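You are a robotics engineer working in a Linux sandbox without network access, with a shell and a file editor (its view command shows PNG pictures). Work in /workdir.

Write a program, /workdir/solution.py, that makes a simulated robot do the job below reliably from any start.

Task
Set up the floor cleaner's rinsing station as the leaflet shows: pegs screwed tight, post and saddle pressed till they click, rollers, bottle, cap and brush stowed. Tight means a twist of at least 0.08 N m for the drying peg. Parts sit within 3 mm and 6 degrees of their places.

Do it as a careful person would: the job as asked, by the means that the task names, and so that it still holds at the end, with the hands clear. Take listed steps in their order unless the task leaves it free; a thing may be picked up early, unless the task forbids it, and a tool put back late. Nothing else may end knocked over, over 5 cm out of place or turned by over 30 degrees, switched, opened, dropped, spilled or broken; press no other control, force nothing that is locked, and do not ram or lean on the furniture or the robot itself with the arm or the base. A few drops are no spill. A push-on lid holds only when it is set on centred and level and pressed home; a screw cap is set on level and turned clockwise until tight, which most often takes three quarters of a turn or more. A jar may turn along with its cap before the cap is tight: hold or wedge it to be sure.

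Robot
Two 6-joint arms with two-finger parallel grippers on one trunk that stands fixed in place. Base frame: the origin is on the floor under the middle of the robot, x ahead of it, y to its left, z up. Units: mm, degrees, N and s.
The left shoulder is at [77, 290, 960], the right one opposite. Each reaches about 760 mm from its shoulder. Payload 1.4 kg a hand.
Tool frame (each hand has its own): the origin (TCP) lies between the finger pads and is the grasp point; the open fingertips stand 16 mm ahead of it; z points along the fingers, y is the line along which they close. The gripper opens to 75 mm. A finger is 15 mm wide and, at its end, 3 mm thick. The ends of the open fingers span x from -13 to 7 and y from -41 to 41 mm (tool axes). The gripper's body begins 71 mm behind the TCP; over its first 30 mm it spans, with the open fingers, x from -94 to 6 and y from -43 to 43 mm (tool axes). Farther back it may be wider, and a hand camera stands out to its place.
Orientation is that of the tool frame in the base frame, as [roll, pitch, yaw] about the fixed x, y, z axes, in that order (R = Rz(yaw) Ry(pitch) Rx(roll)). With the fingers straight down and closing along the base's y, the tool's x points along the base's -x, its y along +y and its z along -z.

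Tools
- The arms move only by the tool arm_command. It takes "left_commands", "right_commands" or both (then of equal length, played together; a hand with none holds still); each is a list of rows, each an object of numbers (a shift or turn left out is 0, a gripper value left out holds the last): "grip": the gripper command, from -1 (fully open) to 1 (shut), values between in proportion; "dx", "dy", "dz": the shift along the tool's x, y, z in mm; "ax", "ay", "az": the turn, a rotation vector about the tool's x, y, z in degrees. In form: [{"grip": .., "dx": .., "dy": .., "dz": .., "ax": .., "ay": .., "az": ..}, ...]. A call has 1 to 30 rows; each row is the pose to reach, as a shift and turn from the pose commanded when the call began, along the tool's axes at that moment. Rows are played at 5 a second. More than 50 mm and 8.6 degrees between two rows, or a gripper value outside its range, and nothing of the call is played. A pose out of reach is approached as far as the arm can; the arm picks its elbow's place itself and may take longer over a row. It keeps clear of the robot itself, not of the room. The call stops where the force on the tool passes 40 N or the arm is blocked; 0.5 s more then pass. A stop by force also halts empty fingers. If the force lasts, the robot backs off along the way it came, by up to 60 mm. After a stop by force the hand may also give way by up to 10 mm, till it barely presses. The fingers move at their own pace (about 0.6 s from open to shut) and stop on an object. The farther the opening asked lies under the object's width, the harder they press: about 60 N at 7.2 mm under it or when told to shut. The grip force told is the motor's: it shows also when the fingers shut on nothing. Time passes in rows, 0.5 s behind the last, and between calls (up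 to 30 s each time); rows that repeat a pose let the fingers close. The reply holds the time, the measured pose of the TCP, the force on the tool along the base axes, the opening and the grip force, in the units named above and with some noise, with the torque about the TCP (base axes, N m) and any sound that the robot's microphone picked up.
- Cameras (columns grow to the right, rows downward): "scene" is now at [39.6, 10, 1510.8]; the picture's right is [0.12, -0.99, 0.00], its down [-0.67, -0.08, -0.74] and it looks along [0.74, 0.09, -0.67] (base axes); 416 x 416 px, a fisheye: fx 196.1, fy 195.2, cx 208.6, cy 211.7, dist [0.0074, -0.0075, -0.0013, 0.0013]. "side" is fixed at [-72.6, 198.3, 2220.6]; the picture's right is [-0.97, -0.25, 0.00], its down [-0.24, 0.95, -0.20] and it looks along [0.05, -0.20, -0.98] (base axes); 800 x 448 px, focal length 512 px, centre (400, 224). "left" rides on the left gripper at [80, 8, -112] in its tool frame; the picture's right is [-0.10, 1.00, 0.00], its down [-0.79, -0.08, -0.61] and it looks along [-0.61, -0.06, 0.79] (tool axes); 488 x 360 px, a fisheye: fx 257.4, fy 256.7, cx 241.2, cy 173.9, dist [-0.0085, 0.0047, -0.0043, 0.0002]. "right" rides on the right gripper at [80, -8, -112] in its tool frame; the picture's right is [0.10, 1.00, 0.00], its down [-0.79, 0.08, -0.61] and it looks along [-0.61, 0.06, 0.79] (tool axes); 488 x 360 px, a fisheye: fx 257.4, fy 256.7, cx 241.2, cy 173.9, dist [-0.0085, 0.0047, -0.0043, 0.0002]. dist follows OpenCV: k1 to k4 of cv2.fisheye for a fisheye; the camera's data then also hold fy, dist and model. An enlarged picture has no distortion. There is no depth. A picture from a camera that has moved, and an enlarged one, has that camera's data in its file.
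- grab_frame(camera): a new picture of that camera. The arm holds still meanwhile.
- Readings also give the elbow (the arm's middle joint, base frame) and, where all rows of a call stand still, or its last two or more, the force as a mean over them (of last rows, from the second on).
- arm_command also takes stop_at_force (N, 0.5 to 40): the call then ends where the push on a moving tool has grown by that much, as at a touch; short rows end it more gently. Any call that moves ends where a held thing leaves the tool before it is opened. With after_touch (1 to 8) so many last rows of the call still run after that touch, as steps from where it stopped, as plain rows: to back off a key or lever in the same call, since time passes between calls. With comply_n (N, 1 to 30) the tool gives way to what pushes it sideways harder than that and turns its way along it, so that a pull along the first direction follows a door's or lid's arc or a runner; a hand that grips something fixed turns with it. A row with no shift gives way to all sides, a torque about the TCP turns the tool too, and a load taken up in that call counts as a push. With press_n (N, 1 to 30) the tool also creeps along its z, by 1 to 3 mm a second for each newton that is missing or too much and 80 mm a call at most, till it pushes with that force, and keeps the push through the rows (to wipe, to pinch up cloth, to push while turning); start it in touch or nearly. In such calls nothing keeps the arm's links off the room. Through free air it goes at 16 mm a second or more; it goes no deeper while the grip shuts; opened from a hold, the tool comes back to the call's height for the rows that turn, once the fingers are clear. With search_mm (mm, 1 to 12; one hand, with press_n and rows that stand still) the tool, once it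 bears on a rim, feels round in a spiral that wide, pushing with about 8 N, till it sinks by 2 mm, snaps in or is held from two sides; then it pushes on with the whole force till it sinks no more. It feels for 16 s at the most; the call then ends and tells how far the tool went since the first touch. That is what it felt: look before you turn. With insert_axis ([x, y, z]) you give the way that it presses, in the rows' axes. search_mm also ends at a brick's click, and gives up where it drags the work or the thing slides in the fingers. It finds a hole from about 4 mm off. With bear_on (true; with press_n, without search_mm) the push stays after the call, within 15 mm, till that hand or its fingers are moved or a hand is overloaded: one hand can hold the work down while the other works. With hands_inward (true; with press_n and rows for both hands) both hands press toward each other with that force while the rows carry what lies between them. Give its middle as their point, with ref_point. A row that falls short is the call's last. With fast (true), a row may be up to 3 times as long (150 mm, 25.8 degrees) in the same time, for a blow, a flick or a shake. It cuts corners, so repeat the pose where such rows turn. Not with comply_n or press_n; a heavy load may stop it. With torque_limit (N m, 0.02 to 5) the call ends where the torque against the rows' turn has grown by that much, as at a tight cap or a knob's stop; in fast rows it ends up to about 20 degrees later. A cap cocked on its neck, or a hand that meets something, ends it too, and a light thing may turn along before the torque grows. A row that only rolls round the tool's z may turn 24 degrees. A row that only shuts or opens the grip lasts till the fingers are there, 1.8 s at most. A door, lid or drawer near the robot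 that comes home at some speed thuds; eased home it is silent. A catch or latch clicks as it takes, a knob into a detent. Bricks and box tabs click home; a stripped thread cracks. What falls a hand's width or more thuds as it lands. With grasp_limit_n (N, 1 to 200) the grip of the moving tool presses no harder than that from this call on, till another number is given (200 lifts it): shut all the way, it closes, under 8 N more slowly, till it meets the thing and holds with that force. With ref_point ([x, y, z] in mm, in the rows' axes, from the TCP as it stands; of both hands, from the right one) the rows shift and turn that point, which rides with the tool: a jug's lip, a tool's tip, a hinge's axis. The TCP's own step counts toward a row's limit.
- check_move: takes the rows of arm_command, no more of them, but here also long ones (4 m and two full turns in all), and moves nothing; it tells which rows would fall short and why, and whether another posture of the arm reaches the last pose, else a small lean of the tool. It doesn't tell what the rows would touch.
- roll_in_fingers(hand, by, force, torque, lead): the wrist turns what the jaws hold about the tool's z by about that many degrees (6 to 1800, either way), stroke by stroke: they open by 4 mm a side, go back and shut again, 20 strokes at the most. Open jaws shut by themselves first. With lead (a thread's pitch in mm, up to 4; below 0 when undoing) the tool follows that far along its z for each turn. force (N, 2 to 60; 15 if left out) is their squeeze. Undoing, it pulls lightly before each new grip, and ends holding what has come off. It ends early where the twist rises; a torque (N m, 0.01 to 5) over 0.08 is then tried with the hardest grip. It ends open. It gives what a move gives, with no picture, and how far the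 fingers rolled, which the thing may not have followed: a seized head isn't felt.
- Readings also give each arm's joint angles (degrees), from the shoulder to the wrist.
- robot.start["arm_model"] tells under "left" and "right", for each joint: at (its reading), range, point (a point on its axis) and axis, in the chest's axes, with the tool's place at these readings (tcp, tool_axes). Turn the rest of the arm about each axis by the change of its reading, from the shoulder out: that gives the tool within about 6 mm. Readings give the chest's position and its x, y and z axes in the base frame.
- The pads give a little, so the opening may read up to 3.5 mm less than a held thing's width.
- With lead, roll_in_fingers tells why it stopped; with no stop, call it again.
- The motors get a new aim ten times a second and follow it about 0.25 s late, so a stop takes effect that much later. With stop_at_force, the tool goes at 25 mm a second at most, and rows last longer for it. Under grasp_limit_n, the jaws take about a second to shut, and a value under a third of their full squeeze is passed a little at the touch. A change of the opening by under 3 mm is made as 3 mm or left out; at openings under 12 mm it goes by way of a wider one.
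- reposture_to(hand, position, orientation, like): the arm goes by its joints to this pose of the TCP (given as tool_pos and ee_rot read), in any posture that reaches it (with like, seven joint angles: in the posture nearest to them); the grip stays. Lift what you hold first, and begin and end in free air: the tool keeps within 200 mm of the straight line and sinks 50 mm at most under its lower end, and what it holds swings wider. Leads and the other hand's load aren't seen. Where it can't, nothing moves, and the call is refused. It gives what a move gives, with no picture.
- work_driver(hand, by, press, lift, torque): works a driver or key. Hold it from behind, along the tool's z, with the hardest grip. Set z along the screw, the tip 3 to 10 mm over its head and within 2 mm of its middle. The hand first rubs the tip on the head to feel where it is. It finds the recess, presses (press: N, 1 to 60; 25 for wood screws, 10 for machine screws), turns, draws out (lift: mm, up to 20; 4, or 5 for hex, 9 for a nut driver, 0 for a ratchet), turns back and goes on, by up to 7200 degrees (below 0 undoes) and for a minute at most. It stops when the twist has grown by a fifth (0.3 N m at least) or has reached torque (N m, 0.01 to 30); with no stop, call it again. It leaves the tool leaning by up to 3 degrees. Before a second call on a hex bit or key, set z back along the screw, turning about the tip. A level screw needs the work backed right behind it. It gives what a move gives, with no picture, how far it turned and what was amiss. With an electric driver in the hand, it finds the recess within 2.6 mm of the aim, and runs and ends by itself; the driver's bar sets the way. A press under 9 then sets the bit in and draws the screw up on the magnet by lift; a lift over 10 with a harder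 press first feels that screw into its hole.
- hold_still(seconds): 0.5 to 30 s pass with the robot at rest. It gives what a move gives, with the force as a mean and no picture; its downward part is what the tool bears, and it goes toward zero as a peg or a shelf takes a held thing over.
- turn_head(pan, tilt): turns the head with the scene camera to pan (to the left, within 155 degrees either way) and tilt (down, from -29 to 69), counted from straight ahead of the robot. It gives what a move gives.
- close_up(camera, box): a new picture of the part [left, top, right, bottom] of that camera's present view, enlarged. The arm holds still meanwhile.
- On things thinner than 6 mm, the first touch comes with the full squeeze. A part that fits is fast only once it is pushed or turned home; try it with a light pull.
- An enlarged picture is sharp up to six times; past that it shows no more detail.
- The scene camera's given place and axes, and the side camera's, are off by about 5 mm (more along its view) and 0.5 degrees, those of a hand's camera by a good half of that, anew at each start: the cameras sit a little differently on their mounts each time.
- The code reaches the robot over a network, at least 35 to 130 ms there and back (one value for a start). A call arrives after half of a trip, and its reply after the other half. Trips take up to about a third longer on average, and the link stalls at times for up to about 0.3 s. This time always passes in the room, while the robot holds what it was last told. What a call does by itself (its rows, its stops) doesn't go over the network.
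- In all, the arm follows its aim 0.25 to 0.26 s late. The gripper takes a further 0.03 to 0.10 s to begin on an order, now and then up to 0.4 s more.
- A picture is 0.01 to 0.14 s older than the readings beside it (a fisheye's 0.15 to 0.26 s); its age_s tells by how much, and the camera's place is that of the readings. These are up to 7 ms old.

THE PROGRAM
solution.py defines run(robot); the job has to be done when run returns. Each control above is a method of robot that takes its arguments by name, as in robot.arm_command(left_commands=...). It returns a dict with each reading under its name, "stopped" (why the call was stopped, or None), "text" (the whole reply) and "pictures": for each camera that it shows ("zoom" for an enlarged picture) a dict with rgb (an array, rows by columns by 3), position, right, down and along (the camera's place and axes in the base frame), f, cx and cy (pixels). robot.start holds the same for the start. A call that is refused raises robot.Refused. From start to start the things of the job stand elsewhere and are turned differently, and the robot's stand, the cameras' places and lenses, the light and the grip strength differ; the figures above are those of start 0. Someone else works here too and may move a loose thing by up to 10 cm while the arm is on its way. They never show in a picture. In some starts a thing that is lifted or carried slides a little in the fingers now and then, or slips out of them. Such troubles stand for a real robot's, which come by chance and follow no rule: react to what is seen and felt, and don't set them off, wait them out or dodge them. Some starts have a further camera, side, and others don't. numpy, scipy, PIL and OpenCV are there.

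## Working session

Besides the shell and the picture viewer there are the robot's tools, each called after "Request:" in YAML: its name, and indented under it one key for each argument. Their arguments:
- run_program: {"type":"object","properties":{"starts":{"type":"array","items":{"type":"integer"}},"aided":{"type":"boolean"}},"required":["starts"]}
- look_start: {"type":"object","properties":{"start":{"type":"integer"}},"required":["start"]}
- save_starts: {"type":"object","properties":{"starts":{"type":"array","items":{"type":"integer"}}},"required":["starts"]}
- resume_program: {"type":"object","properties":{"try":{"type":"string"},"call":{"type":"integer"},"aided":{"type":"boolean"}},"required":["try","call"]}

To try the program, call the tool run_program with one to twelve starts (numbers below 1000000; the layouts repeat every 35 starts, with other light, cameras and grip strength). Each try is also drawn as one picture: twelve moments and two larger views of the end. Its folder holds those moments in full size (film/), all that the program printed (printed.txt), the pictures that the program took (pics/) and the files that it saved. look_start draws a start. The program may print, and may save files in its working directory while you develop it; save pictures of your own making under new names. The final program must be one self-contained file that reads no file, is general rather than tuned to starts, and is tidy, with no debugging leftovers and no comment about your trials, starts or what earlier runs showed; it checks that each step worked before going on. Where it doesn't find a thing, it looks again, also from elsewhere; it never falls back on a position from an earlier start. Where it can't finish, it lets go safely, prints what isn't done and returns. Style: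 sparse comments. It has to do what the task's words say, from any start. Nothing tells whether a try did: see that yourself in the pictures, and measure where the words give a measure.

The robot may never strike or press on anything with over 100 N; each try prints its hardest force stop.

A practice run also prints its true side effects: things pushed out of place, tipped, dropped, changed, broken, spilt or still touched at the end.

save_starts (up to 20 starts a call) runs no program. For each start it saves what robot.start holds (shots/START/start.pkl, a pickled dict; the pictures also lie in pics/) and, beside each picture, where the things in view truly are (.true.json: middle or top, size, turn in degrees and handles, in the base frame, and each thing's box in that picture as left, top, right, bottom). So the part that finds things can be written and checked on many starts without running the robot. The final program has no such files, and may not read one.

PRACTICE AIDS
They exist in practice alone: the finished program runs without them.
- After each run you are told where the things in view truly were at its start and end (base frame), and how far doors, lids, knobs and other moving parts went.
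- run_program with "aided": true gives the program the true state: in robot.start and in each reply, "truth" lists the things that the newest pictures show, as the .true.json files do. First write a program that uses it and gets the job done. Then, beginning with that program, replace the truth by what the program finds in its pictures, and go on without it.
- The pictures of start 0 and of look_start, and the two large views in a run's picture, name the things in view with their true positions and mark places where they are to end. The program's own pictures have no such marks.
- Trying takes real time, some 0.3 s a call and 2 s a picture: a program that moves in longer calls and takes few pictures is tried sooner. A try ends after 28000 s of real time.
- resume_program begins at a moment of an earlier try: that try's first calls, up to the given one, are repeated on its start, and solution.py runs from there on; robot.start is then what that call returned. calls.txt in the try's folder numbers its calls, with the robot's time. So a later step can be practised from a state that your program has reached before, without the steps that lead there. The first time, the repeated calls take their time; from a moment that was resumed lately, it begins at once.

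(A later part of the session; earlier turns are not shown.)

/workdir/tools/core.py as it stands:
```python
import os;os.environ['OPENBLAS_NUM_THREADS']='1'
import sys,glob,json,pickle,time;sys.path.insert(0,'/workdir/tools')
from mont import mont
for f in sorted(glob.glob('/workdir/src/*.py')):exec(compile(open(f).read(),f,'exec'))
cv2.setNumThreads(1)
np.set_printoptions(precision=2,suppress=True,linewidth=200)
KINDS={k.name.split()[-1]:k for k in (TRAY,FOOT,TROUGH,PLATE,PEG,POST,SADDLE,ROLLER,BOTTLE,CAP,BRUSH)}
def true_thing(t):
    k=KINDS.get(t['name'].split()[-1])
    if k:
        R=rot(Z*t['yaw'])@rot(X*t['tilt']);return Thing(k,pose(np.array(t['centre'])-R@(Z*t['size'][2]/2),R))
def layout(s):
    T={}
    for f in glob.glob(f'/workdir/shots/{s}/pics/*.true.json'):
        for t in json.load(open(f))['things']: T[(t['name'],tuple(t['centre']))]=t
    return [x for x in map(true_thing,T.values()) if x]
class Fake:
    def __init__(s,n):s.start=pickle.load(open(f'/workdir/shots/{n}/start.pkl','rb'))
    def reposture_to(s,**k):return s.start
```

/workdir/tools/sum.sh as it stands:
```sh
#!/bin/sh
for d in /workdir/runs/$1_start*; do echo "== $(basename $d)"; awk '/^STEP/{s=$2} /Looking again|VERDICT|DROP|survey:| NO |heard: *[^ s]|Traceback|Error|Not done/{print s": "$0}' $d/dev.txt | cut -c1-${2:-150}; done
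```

Request:
run_program:
  starts: [14,15,16,19,47,82,70,71,72,73]
  aided: true

```text
start 14: the program ran to its end; ended at 1381 s after 958 calls; force stops 0; side effects: none; picture: runs/018_start14/film.png
truly, at the start (base frame, mm): station foot middle [425.0, -54.0, 765.0], turned -101.0 degrees; rinsing trough middle [359.0, 259.0, 765.0], turned -87.0 degrees; scrubbing plate middle [451.0, 264.0, 770.0], turned -87.0 degrees; long roller middle [542.0, -322.0, 813.0], turned -33.0 degrees; long roller middle [552.0, -427.0, 813.0], turned 124.0 degrees; small floor wash bottle middle [450.0, -352.0, 803.0], turned -145.0 degrees; measuring cap middle [308.0, -410.0, 755.0], turned -180.0 degrees; cleaning brush middle [446.0, -433.0, 811.0], turned -93.0 degrees; parking post middle [618.0, 206.0, 759.0], turned 5.0 degrees; parking saddle middle [606.0, 309.0, 760.0], turned -19.0 degrees; drying peg middle [346.0, -288.0, 790.0], turned -93.0 degrees; drying peg middle [343.0, -354.0, 790.0], turned -93.0 degrees; parts tray middle [446.0, -383.0, 752.0], turned -93.0 degrees; parts tray middle [477.0, 266.0, 746.0], turned -87.0 degrees; leaflet middle [754.0, -151.0, 873.0], turned -91.0 degrees
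truly, at the end (base frame, mm): station foot middle [425.0, -54.0, 765.0], turned -100.0 degrees; rinsing trough middle [358.0, -41.0, 779.0], turned -100.0 degrees; scrubbing plate middle [359.0, -41.0, 788.0], turned -101.0 degrees; long roller middle [505.0, 26.0, 842.0], turned 26.0 degrees; long roller middle [472.0, -155.0, 842.0], turned 154.0 degrees; small floor wash bottle middle [436.0, -9.0, 817.0], turned -138.0 degrees; measuring cap middle [436.0, -9.0, 870.0], turned 179.0 degrees; cleaning brush middle [419.0, -100.0, 825.0], turned -30.0 degrees; parking post middle [492.0, -66.0, 821.0], turned 79.0 degrees; parking saddle middle [492.0, -66.0, 893.0], turned 80.0 degrees; drying peg middle [472.0, -155.0, 806.0], turned -77.0 degrees; drying peg middle [504.0, 26.0, 806.0], turned -19.0 degrees; parts tray middle [446.0, -383.0, 752.0], turned -93.0 degrees

start 15: the program ran to its end; ended at 1314 s after 824 calls; force stops 0; side effects: none; picture: runs/018_start15/film.png
truly, at the start (base frame, mm): station foot middle [368.0, -57.0, 765.0], turned -88.0 degrees; rinsing trough middle [241.0, 283.0, 765.0], turned -93.0 degrees; scrubbing plate middle [333.0, 278.0, 770.0], turned -93.0 degrees; long roller middle [457.0, -338.0, 813.0], turned 150.0 degrees; long roller middle [420.0, -432.0, 813.0], turned 172.0 degrees; small floor wash bottle middle [316.0, -323.0, 803.0], turned -163.0 degrees; measuring cap middle [229.0, -436.0, 755.0], turned 119.0 degrees; cleaning brush middle [347.0, -423.0, 811.0], turned -98.0 degrees; parking post middle [481.0, 305.0, 759.0], turned -20.0 degrees; parking saddle middle [432.0, 328.0, 767.0], turned -93.0 degrees; drying peg middle [260.0, -270.0, 790.0], turned -98.0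 degrees; drying peg middle [251.0, -335.0, 790.0], turned -98.0 degrees; parts tray middle [359.0, 276.0, 746.0], turned -93.0 degrees; parts tray middle [351.0, -374.0, 752.0], turned -98.0 degrees
truly, at the end (base frame, mm): station foot middle [369.0, -57.0, 765.0], turned -88.0 degrees; rinsing trough middle [301.0, -60.0, 779.0], turned -88.0 degrees; scrubbing plate middle [301.0, -61.0, 788.0], turned -88.0 degrees; long roller middle [437.0, -148.0, 842.0], turned 164.0 degrees; long roller middle [431.0, 37.0, 842.0], turned -126.0 degrees; small floor wash bottle middle [370.0, -11.0, 817.0], turned -69.0 degrees; measuring cap middle [370.0, -10.0, 870.0], turned -44.0 degrees; cleaning brush middle [373.0, -103.0, 825.0], turned -29.0 degrees; parking post middle [437.0, -55.0, 821.0], turned 91.0 degrees; parking saddle middle [437.0, -55.0, 893.0], turned -90.0 degrees; drying peg middle [436.0, -147.0, 806.0], turned -54.0 degrees; drying peg middle [430.0, 37.0, 806.0], turned -13.0 degrees; parts tray middle [351.0, -374.0, 752.0], turned -98.0 degrees; parts tray middle [359.0, 276.0, 746.0], turned -93.0 degrees

start 16: the program ran to its end; ended at 247 s after 149 calls; force stops 0; side effects: none; picture: runs/018_start16/film.png
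truly, at the start (base frame, mm): station foot middle [365.0, -86.0, 765.0], turned -83.0 degrees; rinsing trough middle [224.0, 236.0, 765.0], turned -92.0 degrees; scrubbing plate middle [316.0, 233.0, 770.0], turned -92.0 degrees; long roller middle [441.0, -406.0, 813.0], turned -110.0 degrees; long roller middle [465.0, -482.0, 813.0], turned -91.0 degrees; small floor wash bottle middle [342.0, -398.0, 803.0], turned 67.0 degrees; measuring cap middle [213.0, -472.0, 755.0], turned -123.0 degrees; cleaning brush middle [359.0, -475.0, 811.0], turned -91.0 degrees; parking post middle [435.0, 161.0, 759.0], turned -74.0 degrees; parking saddle middle [459.0, 265.0, 760.0], turned -73.0 degrees; drying peg middle [255.0, -333.0, 790.0], turned -91.0 degrees; drying peg middle [254.0, -399.0, 790.0], turned -91.0 degrees; parts tray middle [358.0, -425.0, 752.0], turned -91.0 degrees; parts tray middle [342.0, 232.0, 746.0], turned -92.0 degrees
truly, at the end (base frame, mm): station foot middle [365.0, -86.0, 765.0], turned -83.0 degrees; rinsing trough middle [224.0, 236.0, 765.0], turned -92.0 degrees; scrubbing plate middle [316.0, 233.0, 770.0], turned -92.0 degrees; long roller middle [441.0, -406.0, 813.0], turned -110.0 degrees; long roller middle [465.0, -482.0, 813.0], turned -91.0 degrees; small floor wash bottle middle [342.0, -398.0, 803.0], turned 67.0 degrees; measuring cap middle [213.0, -472.0, 755.0], turned -123.0 degrees; cleaning brush middle [359.0, -475.0, 811.0], turned -91.0 degrees; parking post middle [435.0, 161.0, 759.0], turned -74.0 degrees; parking saddle middle [459.0, 265.0, 760.0], turned -73.0 degrees; drying peg middle [255.0, -333.0, 790.0], turned -91.0 degrees; drying peg middle [254.0, -399.0, 790.0], turned -91.0 degrees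; parts tray middle [358.0, -425.0, 752.0], turned -91.0 degrees; parts tray middle [342.0, 232.0, 746.0], turned -92.0 degrees

start 19: the program ran to its end; ended at 1297 s after 831 calls; force stops 0; side effects: none; picture: runs/018_start19/film.png
truly, at the start (base frame, mm): station foot middle [377.0, 100.0, 765.0], turned -86.0 degrees; rinsing trough middle [233.0, 455.0, 765.0], turned -99.0 degrees; scrubbing plate middle [324.0, 441.0, 770.0], turned -99.0 degrees; long roller middle [513.0, -160.0, 813.0], turned -70.0 degrees; long roller middle [434.0, -283.0, 813.0], turned 121.0 degrees; small floor wash bottle middle [363.0, -218.0, 803.0], turned -109.0 degrees; measuring cap middle [293.0, -292.0, 755.0], turned 98.0 degrees; cleaning brush middle [366.0, -271.0, 811.0], turned -97.0 degrees; parking post middle [451.0, 374.0, 759.0], turned 140.0 degrees; parking saddle middle [445.0, 445.0, 760.0], turned 164.0 degrees; drying peg middle [277.0, -119.0, 790.0], turned -97.0 degrees; drying peg middle [269.0, -185.0, 790.0], turned -97.0 degrees; parts tray middle [370.0, -222.0, 752.0], turned -97.0 degrees; parts tray middle [349.0, 436.0, 746.0], turned -99.0 degrees; leaflet middle [677.0, 96.0, 873.0], turned -87.0 degrees
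truly, at the end (base frame, mm): station foot middle [377.0, 101.0, 765.0], turned -85.0 degrees; rinsing trough middle [309.0, 95.0, 779.0], turned 95.0 degrees; scrubbing plate middle [310.0, 94.0, 788.0], turned 95.0 degrees; long roller middle [450.0, 15.0, 842.0], turned -54.0 degrees; long roller middle [433.0, 198.0, 842.0], turned 73.0 degrees; small floor wash bottle middle [376.0, 146.0, 817.0], turned -35.0 degrees; measuring cap middle [376.0, 147.0, 870.0], turned -139.0 degrees; cleaning brush middle [383.0, 56.0, 825.0], turned -43.0 degrees; parking post middle [445.0, 107.0, 821.0], turned 95.0 degrees; parking saddle middle [445.0, 107.0, 893.0], turned 95.0 degrees; drying peg middle [449.0, 15.0, 806.0], turned -74.0 degrees; drying peg middle [433.0, 198.0, 806.0], turned -39.0 degrees; parts tray middle [349.0, 436.0, 746.0], turned -99.0 degrees

start 47: the program ran to its end; ended at 1622 s after 1004 calls; force stops 0; side effects: none; picture: runs/018_start47/film.png
truly, at the start (base frame, mm): station foot middle [287.0, -98.0, 765.0], turned 102.0 degrees; rinsing trough middle [259.0, 221.0, 765.0], turned -92.0 degrees; scrubbing plate middle [351.0, 217.0, 770.0], turned -92.0 degrees; long roller middle [452.0, -347.0, 813.0], turned -121.0 degrees; long roller middle [462.0, -494.0, 813.0], turned 0.0 degrees; small floor wash bottle middle [336.0, -352.0, 803.0], turned 172.0 degrees; measuring cap middle [323.0, -450.0, 755.0], turned 19.0 degrees; cleaning brush middle [374.0, -471.0, 811.0], turned -87.0 degrees; parking post middle [504.0, 149.0, 759.0], turned 4.0 degrees; parking saddle middle [504.0, 271.0, 760.0], turned 132.0 degrees; drying peg middle [260.0, -336.0, 790.0], turned -87.0 degrees; drying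 peg middle [264.0, -402.0, 790.0], turned -87.0 degrees; parts tray middle [370.0, -421.0, 752.0], turned -87.0 degrees; parts tray middle [377.0, 215.0, 746.0], turned -92.0 degrees; leaflet middle [689.0, -67.0, 873.0], turned -93.0 degrees
truly, at the end (base frame, mm): station foot middle [287.0, -97.0, 765.0], turned 101.0 degrees; rinsing trough middle [354.0, -85.0, 779.0], turned -79.0 degrees; scrubbing plate middle [354.0, -85.0, 788.0], turned -79.0 degrees; long roller middle [242.0, -199.0, 842.0], turned -51.0 degrees; long roller middle [207.0, -20.0, 842.0], turned -159.0 degrees; small floor wash bottle middle [294.0, -143.0, 817.0], turned -160.0 degrees; measuring cap middle [295.0, -143.0, 870.0], turned 124.0 degrees; cleaning brush middle [374.0, -471.0, 811.0], turned -87.0 degrees; parking post middle [220.0, -110.0, 821.0], turned 101.0 degrees; parking saddle middle [220.0, -110.0, 893.0], turned -78.0 degrees; drying peg middle [242.0, -200.0, 806.0], turned -126.0 degrees; drying peg middle [207.0, -19.0, 806.0], turned -47.0 degrees; parts tray middle [370.0, -421.0, 752.0], turned -87.0 degrees

start 82: the program ran to its end; ended at 1443 s after 932 calls; force stops 0; side effects: none; picture: runs/018_start82/film.png
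truly, at the start (base frame, mm): station foot middle [287.0, -98.0, 765.0], turned 102.0 degrees; rinsing trough middle [259.0, 221.0, 765.0], turned -92.0 degrees; scrubbing plate middle [351.0, 217.0, 770.0], turned -92.0 degrees; long roller middle [452.0, -347.0, 813.0], turned -121.0 degrees; long roller middle [462.0, -494.0, 813.0], turned 0.0 degrees; small floor wash bottle middle [336.0, -352.0, 803.0], turned 172.0 degrees; measuring cap middle [323.0, -450.0, 755.0], turned 19.0 degrees; cleaning brush middle [374.0, -471.0, 811.0], turned -87.0 degrees; parking post middle [504.0, 149.0, 759.0], turned 4.0 degrees; parking saddle middle [504.0, 271.0, 760.0], turned 132.0 degrees; drying peg middle [260.0, -336.0, 790.0], turned -87.0 degrees; drying peg middle [264.0, -402.0, 790.0], turned -87.0 degrees; parts tray middle [377.0, 215.0, 746.0], turned -92.0 degrees; parts tray middle [370.0, -421.0, 752.0], turned -87.0 degrees; leaflet middle [689.0, -67.0, 873.0], turned -93.0 degrees
truly, at the end (base frame, mm): station foot middle [288.0, -98.0, 765.0], turned 102.0 degrees; rinsing trough middle [354.0, -85.0, 779.0], turned -78.0 degrees; scrubbing plate middle [355.0, -86.0, 788.0], turned -78.0 degrees; long roller middle [243.0, -200.0, 842.0], turned -58.0 degrees; long roller middle [207.0, -21.0, 842.0], turned 58.0 degrees; small floor wash bottle middle [295.0, -144.0, 817.0], turned -169.0 degrees; measuring cap middle [295.0, -144.0, 870.0], turned 107.0 degrees; cleaning brush middle [277.0, -53.0, 825.0], turned -2.0 degrees; parking post middle [221.0, -112.0, 821.0], turned 102.0 degrees; parking saddle middle [221.0, -112.0, 893.0], turned -78.0 degrees; drying peg middle [244.0, -201.0, 806.0], turned -129.0 degrees; parts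 tray middle [370.0, -421.0, 752.0], turned -87.0 degrees

start 70: the program ran to its end; ended at 1318 s after 865 calls; force stops 0; side effects: none; picture: runs/018_start70/film.png
truly, at the start (base frame, mm): station foot middle [422.0, 8.0, 765.0], turned -92.0 degrees; rinsing trough middle [326.0, 301.0, 765.0], turned -87.0 degrees; scrubbing plate middle [418.0, 306.0, 770.0], turned -87.0 degrees; long roller middle [608.0, -124.0, 809.0], turned 88.0 degrees; long roller middle [555.0, -392.0, 813.0], turned -5.0 degrees; small floor wash bottle middle [448.0, -286.0, 803.0], turned -128.0 degrees; measuring cap middle [356.0, -356.0, 755.0], turned 143.0 degrees; cleaning brush middle [468.0, -365.0, 811.0], turned -90.0 degrees; parking post middle [555.0, 241.0, 759.0], turned -9.0 degrees; parking saddle middle [530.0, 374.0, 760.0], turned 40.0 degrees; drying peg middle [362.0, -224.0, 790.0], turned -90.0 degrees; drying peg middle [362.0, -290.0, 790.0], turned -90.0 degrees; parts tray middle [444.0, 308.0, 746.0], turned -87.0 degrees; parts tray middle [467.0, -315.0, 752.0], turned -90.0 degrees
truly, at the end (base frame, mm): station foot middle [422.0, 8.0, 765.0], turned -92.0 degrees; rinsing trough middle [354.0, 10.0, 779.0], turned -92.0 degrees; scrubbing plate middle [354.0, 11.0, 788.0], turned -92.0 degrees; long roller middle [484.0, -86.0, 842.0], turned 100.0 degrees; long roller middle [490.0, 98.0, 842.0], turned 10.0 degrees; small floor wash bottle middle [425.0, 54.0, 817.0], turned -127.0 degrees; measuring cap middle [426.0, 54.0, 870.0], turned -124.0 degrees; cleaning brush middle [423.0, -38.0, 825.0], turned -42.0 degrees; parking post middle [490.0, 6.0, 821.0], turned 88.0 degrees; parking saddle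 middle [490.0, 6.0, 893.0], turned 88.0 degrees; drying peg middle [483.0, -86.0, 806.0], turned -78.0 degrees; drying peg middle [489.0, 98.0, 806.0], turned -73.0 degrees; parts tray middle [444.0, 308.0, 746.0], turned -87.0 degrees

start 71: the program ran to its end; ended at 1352 s after 871 calls; force stops 0; side effects: none; picture: runs/018_start71/film.png
truly, at the start (base frame, mm): station foot middle [371.0, 40.0, 765.0], turned 162.0 degrees; rinsing trough middle [298.0, 436.0, 765.0], turned 86.0 degrees; scrubbing plate middle [371.0, 412.0, 770.0], turned -97.0 degrees; long roller middle [626.0, -228.0, 809.0], turned -79.0 degrees; long roller middle [490.0, -333.0, 813.0], turned -88.0 degrees; small floor wash bottle middle [404.0, -203.0, 803.0], turned -90.0 degrees; measuring cap middle [364.0, -269.0, 755.0], turned -169.0 degrees; cleaning brush middle [404.0, -315.0, 811.0], turned -90.0 degrees; parking post middle [502.0, 347.0, 759.0], turned -166.0 degrees; parking saddle middle [533.0, 418.0, 760.0], turned -86.0 degrees; drying peg middle [297.0, -175.0, 790.0], turned -90.0 degrees; drying peg middle [297.0, -241.0, 790.0], turned -90.0 degrees; parts tray middle [397.0, 409.0, 746.0], turned -97.0 degrees; parts tray middle [402.0, -265.0, 752.0], turned -90.0 degrees
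truly, at the end (base frame, mm): station foot middle [371.0, 40.0, 765.0], turned 162.0 degrees; rinsing trough middle [393.0, 105.0, 779.0], turned -18.0 degrees; scrubbing plate middle [393.0, 104.0, 788.0], turned 162.0 degrees; long roller middle [264.0, 7.0, 842.0], turned -28.0 degrees; long roller middle [440.0, -49.0, 842.0], turned -67.0 degrees; small floor wash bottle middle [414.0, 24.0, 817.0], turned 32.0 degrees; measuring cap middle [414.0, 25.0, 870.0], turned -113.0 degrees; cleaning brush middle [327.0, 53.0, 825.0], turned -19.0 degrees; parking post middle [350.0, -24.0, 821.0], turned -18.0 degrees; parking saddle middle [350.0, -24.0, 893.0], turned -18.0 degrees; drying peg middle [264.0, 8.0, 806.0], turned -88.0 degrees; drying peg middle [439.0, -49.0, 806.0], turned -35.0 degrees; parts tray middle [397.0, 409.0, 746.0], turned -97.0 degrees

start 72: the program ran to its end; ended at 1322 s after 908 calls; force stops 0; side effects: none; picture: runs/018_start72/film.png
truly, at the start (base frame, mm): station foot middle [466.0, -12.0, 765.0], turned -98.0 degrees; rinsing trough middle [333.0, 310.0, 765.0], turned -94.0 degrees; scrubbing plate middle [407.0, 310.0, 770.0], turned -90.0 degrees; long roller middle [586.0, -265.0, 813.0], turned -12.0 degrees; long roller middle [558.0, -379.0, 813.0], turned -92.0 degrees; small floor wash bottle middle [440.0, -309.0, 803.0], turned 80.0 degrees; measuring cap middle [352.0, -345.0, 755.0], turned 82.0 degrees; cleaning brush middle [453.0, -371.0, 811.0], turned -92.0 degrees; parking post middle [639.0, 264.0, 755.0], turned -4.0 degrees; parking saddle middle [540.0, 369.0, 760.0], turned -176.0 degrees; drying peg middle [350.0, -228.0, 790.0], turned -92.0 degrees;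 drying peg middle [348.0, -294.0, 790.0], turned -92.0 degrees; parts tray middle [452.0, -321.0, 752.0], turned -92.0 degrees; parts tray middle [433.0, 310.0, 746.0], turned -90.0 degrees
truly, at the end (base frame, mm): station foot middle [465.0, -11.0, 765.0], turned -98.0 degrees; rinsing trough middle [398.0, -2.0, 779.0], turned 82.0 degrees; scrubbing plate middle [398.0, -3.0, 788.0], turned -98.0 degrees; long roller middle [516.0, -112.0, 842.0], turned 0.0 degrees; long roller middle [542.0, 72.0, 842.0], turned -103.0 degrees; small floor wash bottle middle [474.0, 33.0, 817.0], turned 105.0 degrees; measuring cap middle [475.0, 33.0, 870.0], turned 174.0 degrees; cleaning brush middle [460.0, -57.0, 825.0], turned -48.0 degrees; parking post middle [532.0, -20.0, 821.0], turned 82.0 degrees; parking saddle middle [532.0, -20.0, 893.0], turned 83.0 degrees; drying peg middle [516.0, -111.0, 806.0], turned -91.0 degrees; drying peg middle [541.0, 71.0, 806.0], turned -102.0 degrees; parts tray middle [433.0, 309.0, 746.0], turned -90.0 degrees; parts tray middle [452.0, -321.0, 752.0], turned -92.0 degrees

start 73: the program ran to its end; ended at 1240 s after 818 calls; force stops 0; side effects: none; picture: runs/018_start73/film.png
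truly, at the start (base frame, mm): station foot middle [429.0, 46.0, 765.0], turned 18.0 degrees; rinsing trough middle [336.0, 365.0, 765.0], turned -89.0 degrees; scrubbing plate middle [458.0, 379.0, 770.0], turned -77.0 degrees; long roller middle [571.0, -173.0, 813.0], turned 24.0 degrees; long roller middle [603.0, -344.0, 813.0], turned 174.0 degrees; small floor wash bottle middle [461.0, -263.0, 803.0], turned 165.0 degrees; measuring cap middle [382.0, -318.0, 755.0], turned -114.0 degrees; cleaning brush middle [470.0, -317.0, 811.0], turned -87.0 degrees; parking post middle [541.0, 314.0, 807.0], turned -89.0 degrees; parking saddle middle [588.0, 417.0, 760.0], turned 94.0 degrees; drying peg middle [357.0, -182.0, 790.0], turned -87.0 degrees; drying peg middle [360.0, -248.0, 790.0], turned -87.0 degrees; parts tray middle [466.0, -267.0, 752.0], turned -87.0 degrees; parts tray middle [454.0, 367.0, 746.0], turned -89.0 degrees
truly, at the end (base frame, mm): station foot middle [428.0, 47.0, 765.0], turned 19.0 degrees; rinsing trough middle [451.0, -17.0, 779.0], turned -161.0 degrees; scrubbing plate middle [451.0, -16.0, 788.0], turned -161.0 degrees; long roller middle [321.0, 78.0, 842.0], turned 61.0 degrees; long roller middle [495.0, 138.0, 842.0], turned -166.0 degrees; small floor wash bottle middle [384.0, 34.0, 817.0], turned 14.0 degrees; measuring cap middle [384.0, 35.0, 870.0], turned -60.0 degrees; cleaning brush middle [471.0, 64.0, 825.0], turned -54.0 degrees; parking post middle [407.0, 111.0, 821.0], turned -161.0 degrees; parking saddle middle [407.0, 111.0, 893.0], turned 19.0 degrees; drying peg middle [321.0, 78.0, 806.0], turned -62.0 degrees; drying peg middle [495.0, 137.0, 806.0], turned -42.0 degrees; parts tray middle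 [454.0, 367.0, 746.0], turned -89.0 degrees
```

```bash
cd /workdir && tools/sum.sh 018; echo; cat runs/018_start16/dev.txt | cut -c1-200 | head -90
```

```text
== 018_start14
2: Looking again: the scrubbing plate does not go in
11: VERDICT 1.2/0 1.5/0 0.5/0 0.7/0 0.2/0 0.5/0 1.2/0 0.9/0 1.2/0 1.4/0 0.4/0 t1380 cpu159
== 018_start15
1: Looking again: the left arm was stopped: stopped in row 3 (left hand): the held thing left the tool; the commanded pose is now the measured one
11: VERDICT 0.6/0 1.6/0 0.3/0 0.3/0 0.4/0 0.6/0 1.4/0 1.6/0 0.8/0 1.5/0 0.4/0 t1313 cpu144
== 018_start16
1: Looking again: no way to take the rinsing trough to its place
1: Looking again: no way to take the rinsing trough to its place
1: Looking again: no way to take the rinsing trough to its place
1: Looking again: no way to take the rinsing trough to its place
1: Looking again: no way to take the rinsing trough to its place
1: Looking again: no way to take the rinsing trough to its place
1: Not done: rinsing trough, scrubbing plate, drying peg, drying peg, parking post, parking saddle, roller, roller, bottle, measuring cap, brush
1: VERDICT 338.7/0 328.3/0 382.6/0 247.2/0 246.6/90 368.4/90 420.7/0 238.2/0 358.7/0 470.7/0 344.1/0 t247 cpu104
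== 018_start19
11: VERDICT 0.3/0 1.3/0 0.3/0 0.2/0 0.3/0 0.6/0 0.6/0 1.3/0 1.5/0 1.4/0 0.7/0 t1296 cpu148
== 018_start47
8: Looking again: the right arm does not reach far enough
10:   survey: GONE bot 29/-17/71/78 [ 293. -151.  817.] err 9
9: Looking again: cannot find the bottle
9:   survey: GONE bot 28/-16/69/78 [ 292. -152.  817.] err 9
9:   survey: GONE bot 26/-17/67/77 [ 292. -152.  817.] err 9
9:   survey: GONE bot 29/-17/70/76 [ 292. -152.  817.] err 9
9:   survey: GONE bot 28/-16/69/77 [ 292. -152.  817.] err 9
9: Not done: brush
9: VERDICT 1.0/0 1.0/0 0.5/0 0.4/0 0.3/0 0.6/0 0.8/0 1.3/0 0.7/0 1.6/0 430.3/0 t1622 cpu237
== 018_start70
11: VERDICT 0.4/0 0.6/0 0.3/0 0.3/0 0.4/0 0.6/0 1.0/0 1.4/0 0.8/0 1.1/0 0.6/0 t1317 cpu147
== 018_start71
11: VERDICT 1.0/0 1.2/0 0.4/0 0.5/0 0.7/0 0.8/0 1.4/0 0.8/0 0.5/0 1.5/0 0.8/0 t1351 cpu144
== 018_start72
5: Looking again: the left arm does not reach far enough
5: Looking again: the left arm does not reach far enough
11: VERDICT 0.6/0 1.5/0 0.3/0 0.4/0 0.6/0 0.8/0 1.3/0 1.2/0 1.5/0 2.3/0 0.6/0 t1322 cpu166
== 018_start73
11: VERDICT 0.9/0 1.6/0 0.9/0 1.0/0 1.2/0 1.3/0 1.1/0 1.1/0 0.5/0 1.5/0 0.2/0 t1240 cpu144
== 018_start82
10:   survey: GONE bot 29/-17/71/76 [ 301. -141.  818.] err 6
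11:   survey: GONE bot 26/-15/67/78 [ 301. -142.  818.] err 6
9: VERDICT 1.2/0 2.2/0 0.6/0 0.8/0 0.5/0 0.7/0 2.1/0 0.9/0 1.0/0 1.3/0 0.7/0 t1442 cpu186

 find0 [14] 1 tray 134/69/54/100 [ 367. -437.  746.] [-0.  0.  1.] err 15 cpu1
 find1 [14] 1 tray 109/39/56/100 [365. 235. 746.] [-0.01 -0.01  1.  ] err 23 cpu0
 find2 [14] 1 station 148/82/43/100 [377. -89. 765.] [-0.01 -0.    1.  ] err 13 cpu1
 find3 [14] 1 leaflet 137/79/71/99 [ 697. -102.  873.] [0.45 0.15 0.88] err -1 cpu1
 find4 [14] 1 scrubbing plate 154/86/61/100 [326. 233. 771.] [-0.  0.  1.] err 10 cpu1
 find5 [14] 1 rinsing trough 129/73/51/100 [231. 241. 765.] [-0.  0.  1.] err 9 cpu1
 find6 [14] 1 roller 105/39/61/100 [ 478. -498.  815.] [0. 0. 1.] err 20 cpu1
 find7 [14] 1 roller 94/29/60/100 [ 453. -418.  814.] [ 0.01 -0.    1.  ] err 17 cpu1
 find8 [14] 1 bottle 111/48/62/100 [ 351. -409.  804.] [ 0.   -0.01  1.  ] err 14 cpu1
 find9 [14] 1 parking post 95/34/57/100 [449. 164. 759.] [-0.96 -0.28 -0.  ] err 14 cpu2
 find10 [14] 1 parking saddle 118/50/54/100 [471. 268. 761.] [-0.96 -0.28 -0.  ] err 13 cpu2
 find11 [14] 1 measuring cap 106/55/53/98 [ 219. -483.  756.] [-0.  0.  1.] err 13 cpu1
 find12 [14] 1 brush 68/33/51/100 [ 370. -489.  811.] [-0. -0.  1.] err 18 cpu1
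 find13 [14] 1 drying peg 96/45/62/100 [ 263. -343.  789.] [0. 0. 1.] err 13 cpu1
 find14 [14] 1 drying peg 88/38/61/100 [ 261. -410.  790.] [ 0. -0.  1.] err 14 cpu1
 look0 [19] t34 l foot ok foH64 foS65 d [-0.3, 0.0, -0.0, -0.0, 0.0, -0.0] arm [-3.7, -0.5, -0.2] 1.1 host [] cpu0.2
 look1 [22] t36 l foot ok foH59 foS70 d [0.1, 0.0, 0.0, -0.0, -0.0, -0.0] arm [0.0, 0.4, -4.1] 0.6 host [] cpu0.1
 look2 [25] t39 l foot ok foH66 foS65 d [-0.1, 0.0, -0.0, -0.0, 0.0, 0.0] arm [-0.6, -2.7, 1.4] 0.4 host [] cpu0.1
 look3 [28] t41 l foot ok foH64 foS66 d [0.0, -0.0, -0.0, -0.0, 0.0, 0.0] arm [-0.9, 1.2, -0.6] 0.3 host [] cpu0.1
 look4 [31] t43 l foot ok foH70 foS60 d [0.0, 0.0, -0.0, -0.0, 0.0, -0.1] arm [-1.0, 0.6, -0.9] 0.3 host [] cpu0.1
 look5 [34] t46 l foot ok foH62 foS67 d [-0.0, 0.0, -0.0, -0.0, 0.0, 0.0] arm [-1.1, -1.3, 0.9] 0.5 host [] cpu0.1
 look6 [37] t48 l foot ok foH58 foS65 d [-0.0, -0.1, 0.0, -0.0, 0.0, 0.0] arm [0.4, -0.3, -1.5] 0.1 host [] cpu0.1
 look7 [43] t59 r foot ok foH71 foS67 d [0.1, -0.3, 0.0, -0.0, 0.0, 0.0] arm [-8.4, 1.6, -3.9] 2.2 host [] cpu0.2
 look8 [46] t62 r foot ok foH62 foS66 d [-0.1, 0.2, -0.0, 0.0, 0.0, -0.1] arm [-1.7, 0.2, 4.4] 1.2 host [] cpu0.1
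 look9 [49] t64 r foot ok foH63 foS66 d [0.0, 0.0, -0.0, -0.0, -0.0, 0.1] arm [0.7, 0.9, 2.2] 0.4 host [] cpu0.1
 look10 [52] t66 r foot ok foH64 foS64 d [-0.0, 0.0, 0.0, -0.0, -0.0, 0.0] arm [2.9, -0.2, 0.5] 0.7 host [] cpu0.1
 look11 [55] t70 r foot ok foH63 foS66 d [0.0, 0.1, -0.0, 0.0, -0.0, 0.0] arm [1.4, -2.0, -0.2] 0.9 host [] cpu0.1
 look12 [58] t73 r foot ok foH65 foS67 d [0.0, -0.0, -0.0, 0.0, 0.0, -0.0] arm [-1.2, -0.4, -0.7] 0.3 host [] cpu0.1
 look13 [61] t75 r foot ok foH67 foS63 d [-0.0, -0.1, -0.0, 0.0, 0.0, -0.0] arm [-0.2, 1.6, 0.4] 0.3 host [] cpu0.1
 find15 [70] 1 scrubbing plate 173/83/73/100 [319. 231. 772.] [-0. -0.  1.] err 4 cpu1
 find16 [70] 1 rinsing trough 135/70/53/100 [227. 234. 765.] [-0. -0.  1.] err 4 cpu1
 find17 [70] 1 roller 111/31/68/100 [ 444. -409.  814.] [-0. -0.  1.] err 5 cpu1
 find18 [70] 1 roller 116/41/75/79 [ 469. -487.  814.] [-0. -0.  1.] err 6 cpu1
 find19 [70] 1 bottle 120/49/67/100 [ 345. -401.  804.] [-0. -0.  1.] err 4 cpu1
 find20 [70] 1 parking post 106/29/65/100 [439. 160. 759.] [-0.96 -0.28 -0.01] err 4 cpu1
 find21 [70] 1 parking saddle 126/48/58/100 [463. 263. 761.] [-0.96 -0.28 -0.  ] err 5 cpu1
 find22 [70] 1 measuring cap 118/51/61/99 [ 216. -474.  756.] [-0. -0.  1.] err 3 cpu1
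 find23 [70] 1 brush 71/34/53/100 [ 362. -478.  811.] [-0. -0.  1.] err 4 cpu1
 find24 [70] 1 drying peg 93/37/66/100 [ 257. -402.  789.] [0. 0. 1.] err 4 cpu1
 find25 [70] 1 drying peg 93/42/62/100 [ 258. -336.  789.] [0. 0. 1.] err 5 cpu1
 find26 [72] 2 roller 110/32/69/100 [ 444. -409.  814.] [-0.  0.  1.] err 5 cpu4
 find27 [74] 2 brush 70/34/52/100 [ 362. -479.  811.] [-0.  0.  1.] err 5 cpu3
 find28 [76] 2 measuring cap 142/55/71/99 [ 216. -474.  756.] [-0.  0.  1.] err 3 cpu4
 find29 [78] 2 roller 123/47/73/87 [ 469. -487.  815.] [-0.    0.01  1.  ] err 6 cpu2
 find30 [80] 2 bottle 120/44/70/100 [ 345. -401.  804.] [-0.  0.  1.] err 4 cpu3
 find31 [82] 2 drying peg 105/48/66/100 [ 258. -336.  789.] [0. 0. 1.] err 4 cpu3
 find32 [84] 2 drying peg 95/42/64/100 [ 257. -402.  790.] [-0.    0.01  1.  ] err 4 cpu2
 find33 [87] 2 parking post 108/25/69/100 [439. 160. 759.] [-0.96 -0.28 -0.01] err 4 cpu4
 find34 [89] 2 scrubbing plate 144/60/70/100 [319. 231. 772.] [-0. -0.  1.] err 4 cpu2
 find35 [91] 2 rinsing trough 120/49/57/99 [227. 234. 765.] [-0.   -0.01  1.  ] err 4 cpu3
 find36 [93] 2 parking saddle 128/40/63/100 [463. 263. 761.] [-0.96 -0.29 -0.01] err 4 cpu5
 confirm tra 125/84/54/76 tra 89/81/46/61 foo 144/74/44/100 lea 141/88/75/94 cpu47
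STEP 1 rinsing trough 93
Looking again: no way to take the rinsing trough to its place
 find37 [102] 1 rinsing trough 137/70/53/100 [227. 234. 765.] [-0. -0.  1.] err 4 cpu1
 find38 [104] 2 rinsing trough 111/42/55/98 [227. 234. 765.] [-0.01 -0.01  1.  ] err 4 cpu3
 confirm tra 129/89/56/75 tra 98/89/47/62 foo 139/74/43/100 lea 141/88/75/94 pla 174/83/73/100 rol 105/26/68/100 rol 116/44/75/74 bot 121/48/68/100 pos 109/30/66/100 sad 123/49/57/100 cap 114/51/59/99
STEP 1 rinsing trough 104
Looking again: no way to take the rinsing trough to its place
 find39 [113] 1 rinsing trough 138/70/54/100 [227. 234. 765.] [-0.01 -0.01  1.  ] err 4 cpu1
 find40 [115] 2 rinsing trough 107/41/54/99 [227. 234. 766.] [-0.01 -0.    1.  ] err 4 cpu3
 confirm tra 129/88/55/75 tra 97/91/46/61 foo 139/73/43/100 lea 141/88/75/94 pla 174/83/73/100 rol 103/26/67/100 rol 116/44/75/74 bot 120/47/67/100 pos 109/30/66/100 sad 124/49/57/100 cap 116/52/59/99
STEP 1 rinsing trough 115
Looking again: no way to take the rinsing trough to its place
 find41 [124] 1 rinsing trough 136/71/53/100 [227. 234. 765.] [-0. -0.  1.] err 4 cpu1
 find42 [126] 2 rinsing trough 109/46/54/97 [227. 234. 765.] [-0.   -0.01  1.  ] err 4 cpu3
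 confirm tra 128/88/55/75 tra 98/89/47/62 foo 140/75/43/100 lea 140/87/75/94 pla 173/83/72/100 rol 103/25/67/100 rol 116/44/75/74 bot 121/48/68/100 pos 109/30/67/100 sad 122/49/56/100 cap 115/51/59/99
STEP 1 rinsing trough 126
Looking again: no way to take the rinsing trough to its place
 find43 [135] 1 rinsing trough 137/71/54/100 [227. 234. 765.] [-0. -0.  1.] err 4 cpu1
 find44 [137] 2 rinsing trough 112/46/54/98 [227. 234. 765.] [-0.01 -0.01  1.  ] err 4 cpu3
 confirm tra 129/88/56/75 tra 97/91/46/61 foo 139/73/43/100 lea 140/87/75/94 pla 174/83/73/100 rol 103/25/67/100 rol 116/44/75/74 bot 119/47/67/100 pos 109/30/67/100 sad 122/49/56/100 cap 115/52/59/99
STEP 1 rinsing trough 137
Looking again: no way to take the rinsing trough to its place
 find45 [146] 1 rinsing trough 139/71/54/100 [227. 234. 765.] [-0. -0.  1.] err 4 cpu1
 find46 [148] 2 rinsing trough 109/42/54/99 [227. 234. 765.] [-0.01 -0.01  1.  ] err 4 cpu3
 confirm tra 129/89/55/75 tra 98/91/47/61 foo 138/74/43/100 lea 140/87/75/94 pla 175/83/73/100 rol 103/25/67/100 rol 116/44/75/74 bot 119/47/67/100 pos 110/30/66/100 sad 122/49/56/100 cap 115/52/59/99
STEP 1 rinsing trough 148
Looking again: no way to take the rinsing trough to its place
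Not done: rinsing trough, scrubbing plate, drying peg, drying peg, parking post, parking saddle, roller, roller, bottle, measuring cap, brush
VERDICT 338.7/0 328.3/0 382.6/0 247.2/0 246.6/90 368.4/90 420.7/0 238.2/0 358.7/0 470.7/0 344.1/0 t247 cpu104
```

```bash
cd /workdir && grep -n "bottle\|bot " runs/018_start47/dev.txt | sed 's/confirm.* bot/confirm bot/' | cut -c1-140 | head -70; cat tools/refind.py; cat tools/plantest.py
```

```text
9: find8 [14] 1 bottle 90/24/63/100 [ 329. -355.  804.] [0. 0. 1.] err 7 cpu1
34: find19 [71] 1 bottle 93/26/65/100 [ 331. -358.  804.] [0. 0. 1.] err 7 cpu1
45: find30 [81] 2 bottle 109/35/69/100 [ 332. -358.  804.] [0. 0. 1.] err 7 cpu3
62: confirm bot 91/24/64/100 pos 145/71/64/100 sad 122/45/55/100 cap 117/49/61/100 bru 77/39/58/92 peg 81/32/67/96 peg 64/29/55/94 cpu3
72: confirm bot 94/25/66/100 pos 143/70/63/100 sad 118/44/54/100 cap 116/50/60/100 bru 75/37/58/92 peg 78/31/66/96 peg 63/28/56/94 cpu3
94: confirm bot 90/23/65/100 pos 144/71/63/100 sad 123/45/56/100 cap 113/47/60/100 bru 77/38/59/92 peg 62/18/63/94 cpu3
116: confirm bot 90/23/65/100 pos 145/72/64/100 sad 120/45/54/100 cap 113/47/60/100 bru 76/38/59/92 cpu3
141: confirm bot 92/23/66/100 sad 122/45/55/100 cap 116/47/61/100 bru 77/38/59/92 cpu3
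162: confirm bot 91/23/65/100 cap 112/46/60/100 bru 74/38/57/92 cpu3
171: confirm bot 91/25/64/100 cap 118/47/63/100 bru 75/38/57/92 cpu3
177: confirm bot 89/25/63/100 cap 115/45/62/100 bru 72/37/56/92 cpu3
185: confirm bot 88/23/64/100 cap 116/48/61/100 bru 73/38/56/92 cpu3
186:STEP 9 bottle 762
187: look66 [768] t1205 r bottle ok boH79 boS65 d [3.1, -4.4, 0.3, -0.0, -0.0, 0.6] arm [0.8, 0.7, 0.1] 0.1 host [] cpu0.2
188: look67 [786] t1225 r bottle* ok foH60 foS52 foW60 boH67 boS67 boW59 d [-0.9, 0.2, 1.2, 0.2, 0.2, 0.4] arm [0.3, -1.1, -0.0] 0.2 host [0
189: look68 [791] t1228 r bottle* ok foH60 foS49 foW59 boH70 boS68 boW55 d [0.3, -0.1, -0.2, 0.1, 0.1, -0.0] arm [-0.4, -0.5, 0.6] 0.1 host 
192: look69 [799] t1236 r bottle ok foH64 foS53 foW56 boH74 boS62 boW61 d [-0.5, 0.6, 0.5, 0.0, 0.1, 0.7] arm [-0.2, 1.1, -0.3] 0.1 host [0.
193:   SEATED bottle False [ 0.82 -0.68 -0.08] [ 0.11 -0.02]
194: confirm bot 47/10/51/86 cap 121/51/62/100 bru 73/37/57/92 cpu3
203:  survey: GONE bot 29/-17/71/78 [ 293. -151.  817.] err 9
204: find37 [856] 1 bottle 29/-18/73/80 [ 289. -146.  817.] [-0. -0.  1.] err 7 cpu1
205: find38 [858] 2 bottle 43/7/67/72 [ 288. -146.  817.] [ 0. -0.  1.] err 7 cpu2
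206: find39 [861] 2 bottle 35/-3/59/84 [ 288. -146.  817.] [ 0. -0.  1.] err 7 cpu3
207: find40 [864] 2 bottle 22/-12/66/43 [ 288. -146.  817.] [ 0.   -0.01  1.  ] err 7 cpu2
208: find41 [868] 2 bottle 21/-16/66/40 [ 288. -146.  817.] [ 0.   -0.01  1.  ] err 7 cpu2
209: find42 [872] 2 bottle 26/-4/66/49 [ 288. -146.  817.] [ 0.   -0.01  1.  ] err 7 cpu2
210: find43 [875] 2 bottle 23/-7/64/60 [ 288. -146.  817.] [ 0. -0.  1.] err 7 cpu2
211: find44 [877] 2 bottle 23/-11/55/83 [ 288. -146.  817.] [ 0. -0.  1.] err 7 cpu3
212: find45 [879] 2 bottle 16/-20/66/56 [ 288. -146.  817.] [ 0.   -0.01  1.  ] err 7 cpu2
213: confirm bot 29/-17/71/78 cap 135/63/63/100 bru 73/37/56/92 cpu24
214:STEP 9 bottle 879
215:Looking again: cannot find the bottle
216: find46 [888] 1 bottle 27/-19/70/78 [ 289. -147.  817.] [0. 0. 1.] err 7 cpu1
217: find47 [888] 1 bottle 27/-19/70/78 [ 289. -147.  817.] [0. 0. 1.] err 7 cpu1
218: find48 [890] 2 bottle 44/6/65/79 [ 288. -146.  817.] [ 0. -0.  1.] err 7 cpu2
219: find49 [892] 2 bottle 29/-9/63/67 [ 288. -146.  817.] [ 0. -0.  1.] err 7 cpu3
220: find50 [894] 2 bottle 20/-16/64/40 [ 288. -146.  817.] [-0. -0.  1.] err 7 cpu2
221: find51 [896] 2 bottle 20/-16/64/40 [ 288. -146.  817.] [-0. -0.  1.] err 7 cpu2
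222: find52 [899] 2 bottle 24/-4/64/48 [ 288. -146.  817.] [-0. -0.  1.] err 7 cpu2
223: find53 [902] 2 bottle 20/-11/64/56 [ 288. -146.  817.] [-0. -0.  1.] err 7 cpu2
224: find54 [905] 2 bottle 46/10/70/69 [ 288. -146.  817.] [ 0. -0.  1.] err 7 cpu2
226:STEP 9 bottle 905
227: look74 [911] t1470 r bottle ok boH75 boS67 d [4.1, -4.3, 0.3, -0.1, 0.1, -0.8] arm [0.5, -1.0, -0.6] 0.2 host [] cpu0.2
228: look75 [920] t1479 r bottle ok foH67 foS52 foW58 boH72 boS59 boW60 d [0.3, -0.1, -0.3, 0.2, -0.3, -0.4] arm [-0.2, 0.3, 0.7] 0.2 host [
229:   SEATED bottle False [ 0.15 -0.99 -0.09] [-0.05 -0.16]
230:  survey: GONE bot 28/-16/69/78 [ 292. -152.  817.] err 9
231: find55 [931] 1 bottle 29/-16/70/77 [ 289. -147.  817.] [0. 0. 1.] err 7 cpu1
232: find56 [933] 2 bottle 47/15/68/69 [ 289. -147.  817.] [ 0. -0.  1.] err 8 cpu2
233: confirm bot 28/-16/69/78 cap 136/64/63/100 bru 74/37/57/92 cpu6
234:STEP 9 bottle 933
235: look76 [939] t1514 r bottle ok boH75 boS64 d [4.1, -4.3, 0.2, -0.0, -0.0, -0.4] arm [0.1, -0.3, -0.4] 0.0 host [] cpu0.2
236: look77 [951] t1526 r bottle ok foH67 foS52 foW58 boH72 boS60 boW62 d [-0.2, 0.7, -0.4, 0.1, -0.2, -0.5] arm [1.1, -0.5, -0.1] 0.2 host 
237:   SEATED bottle False [-0.18 -0.86 -0.23] [-0.06 -0.16]
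238:  survey: GONE bot 26/-17/67/77 [ 292. -152.  817.] err 9
239: find57 [962] 1 bottle 27/-18/69/76 [ 289. -148.  817.] [0. 0. 1.] err 8 cpu1
240: find58 [964] 2 bottle 54/15/68/77 [ 289. -148.  817.] [ 0. -0.  1.] err 8 cpu2
241: confirm bot 26/-17/67/77 cap 136/63/63/100 bru 74/37/58/92 cpu7
242:STEP 9 bottle 964
243: look78 [971] t1564 r bottle ok boH74 boS62 d [4.3, -4.4, 0.0, 0.0, -0.2, 0.9] arm [-0.8, -0.1, -0.1] 0.1 host [] cpu0.2
244: look79 [979] t1573 r bottle ok foH66 foS52 foW58 boH72 boS60 boW62 d [-0.7, 1.3, -0.1, 0.2, -0.1, -0.5] arm [-0.1, 0.5, 0.7] 0.1 host [
245:   SEATED bottle False [-0.27 -0.72 -0.05] [-0.06 -0.18]
246:  survey: GONE bot 29/-17/70/76 [ 292. -152.  817.] err 9
247: find59 [990] 1 bottle 28/-18/70/77 [ 289. -148.  817.] [0. 0. 1.] err 7 cpu1
248: find60 [992] 2 bottle 53/14/69/75 [ 289. -148.  817.] [ 0. -0.  1.] err 7 cpu3
249: confirm bot 29/-17/70/76 cap 135/62/63/100 bru 73/38/56/92 cpu7
250:STEP 9 bottle 992
251:  survey: GONE bot 28/-16/69/77 [ 292. -152.  817.] err 9
252: find61 [1001] 1 bottle 27/-18/69/77 [ 289. -148.  817.] [0. 0. 1.] err 7 cpu1
253: find62 [1003] 2 bottle 52/14/67/74 [ 289. -148.  817.] [0. 0. 1.] err 7 cpu3
254: confirm bot 28/-16/69/77 cap 133/61/63/100 bru 74/38/57/92 cpu6
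from replay import *
BY['leaflet']=LEAFLET
def finds(run):return pickle.load(open(f'/workdir/runs/{run}/finds.pkl','rb'))
def limb(sec,T):
    for s in [HAND,*LINKS.values()]:
        if np.array_equal(s.solids[0].sections,sec):return Body(s,Frame(T))
    return Body(finger_shape(2*sec[0,2]),Frame(T))
def setup(F):
    sights=[Evidence(View(pic(s),Frame(c)),F['top'],[limb(*l) for l in s['limbs']]) for s,c in zip(F['sights'],F['cams'])]
    return BY.get(F['kind'],FOOT),sights,[Thing(BY[n],T) for n,T in F['things']],F['hints']
def fmt(m):return '/'.join('%.0f'%(100*x) for x in (m.merit,m.colour,m.support,m.seen))
def crops(kind,sights,T,size=380):
    out=[];t=Thing(kind,T)
    for s in sights:
        v=s.view;uv=v.project(apply(T,kind.shape.outposts));c=(uv.min(0)+uv.max(0))/2;k=size/(np.ptp(uv,axis=0).max()*1.8)
        M=np.array([[k,0,size/2-k*c[0]],[0,k,size/2-k*c[1]]]);im=cv2.warpAffine((255*(v.rgb[...,::-1]/255.)**.7).astype('u1'),M,(size,size),flags=cv2.INTER_CUBIC)
        for u in Trace(v,t,s.bodies).pixels()*k+M[:,2]:cv2.circle(im,tuple(int(x) for x in u*16),12,(0,0,255),-1,cv2.LINE_AA,4)
        out.append(im)
    return out
if __name__=='__main__':
    FF=finds(sys.argv[1]);ims=[];_a=appraise
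    def appraise(kind,T,sights,spread):
        m=_a(kind,T,sights,spread)
        if os.environ.get('V'):print('   ',apply(T,kind.shape.middle).round(),'->',apply(m.pose,kind.shape.middle).round(),m.pose[:3,2],fmt(m))
        return m
    import core;core.appraise=appraise
    for k in map(int,sys.argv[2:]):
        kind,sights,things,hints=setup(FF[k]);m=find(kind,sights,things,hints)
        print(k,kind.name,fmt(m),apply(m.pose,kind.shape.middle).round(),m.pose[:3,2],[(t['centre'],t['tilt']) for t in FF[k]['truth'] if KINDS.get(t['name'].split()[-1]) is kind]);ims+=crops(kind,sights,m.pose)
    mont(ims,'/workdir/v/a.png',min(4,len(ims)))
from core import *
for s in map(int,sys.argv[1:]):
    th=layout(s);R=Fake(s);arms=[Arm(R,h) for h in SIDE];t0=time.time()
    th+=[Thing(SOCKET,pose(t.pose[:3,3])) for t in th if t.kind in SLENDER]
    trays=[t for t in th if t.kind is TRAY];done={0:[t for t in th if t.kind is FOOT][0]};out=[]
    for n,(kind,host,off) in STEPS.items():
        seat=done[host].pose@pose(off)
        c=[t for t in th if t.kind is kind and t not in done.values()]
        if not c:p=Thing(kind,seat);th.append(p);done[n]=p;continue
        p=c[0];o=kind.name.split()[-1][:4]+':'
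        for k in range(4):
            try:arm,g,spot=next_move(arms,p,seat,trays,[t for t in th if t is not p])
            except Trouble as e:o+='FAIL';break
            o+=f"{arm.hand[0].upper()}{angle_between(-Z,(p.pose@g.tool)[:3,2]):.0f}"+('r' if g.rolled else '')+('>' if spot is not None else '')
            if spot is None:break
            p.frame.local=spot
        p.frame.local=seat;done[n]=p
        if 'FAIL' not in o:o+='(%.0f)'%grasp_costs(arm,kind,seat,grasp_table([tuple(g)]),[t for t in th if t is not p],True).min()
        out.append(o)
    print(s,done[0].middle[:2].round(),round(heading(done[0].pose[:3,0])),' '.join(out),'%.0fs'%(time.time()-t0),flush=True)
```

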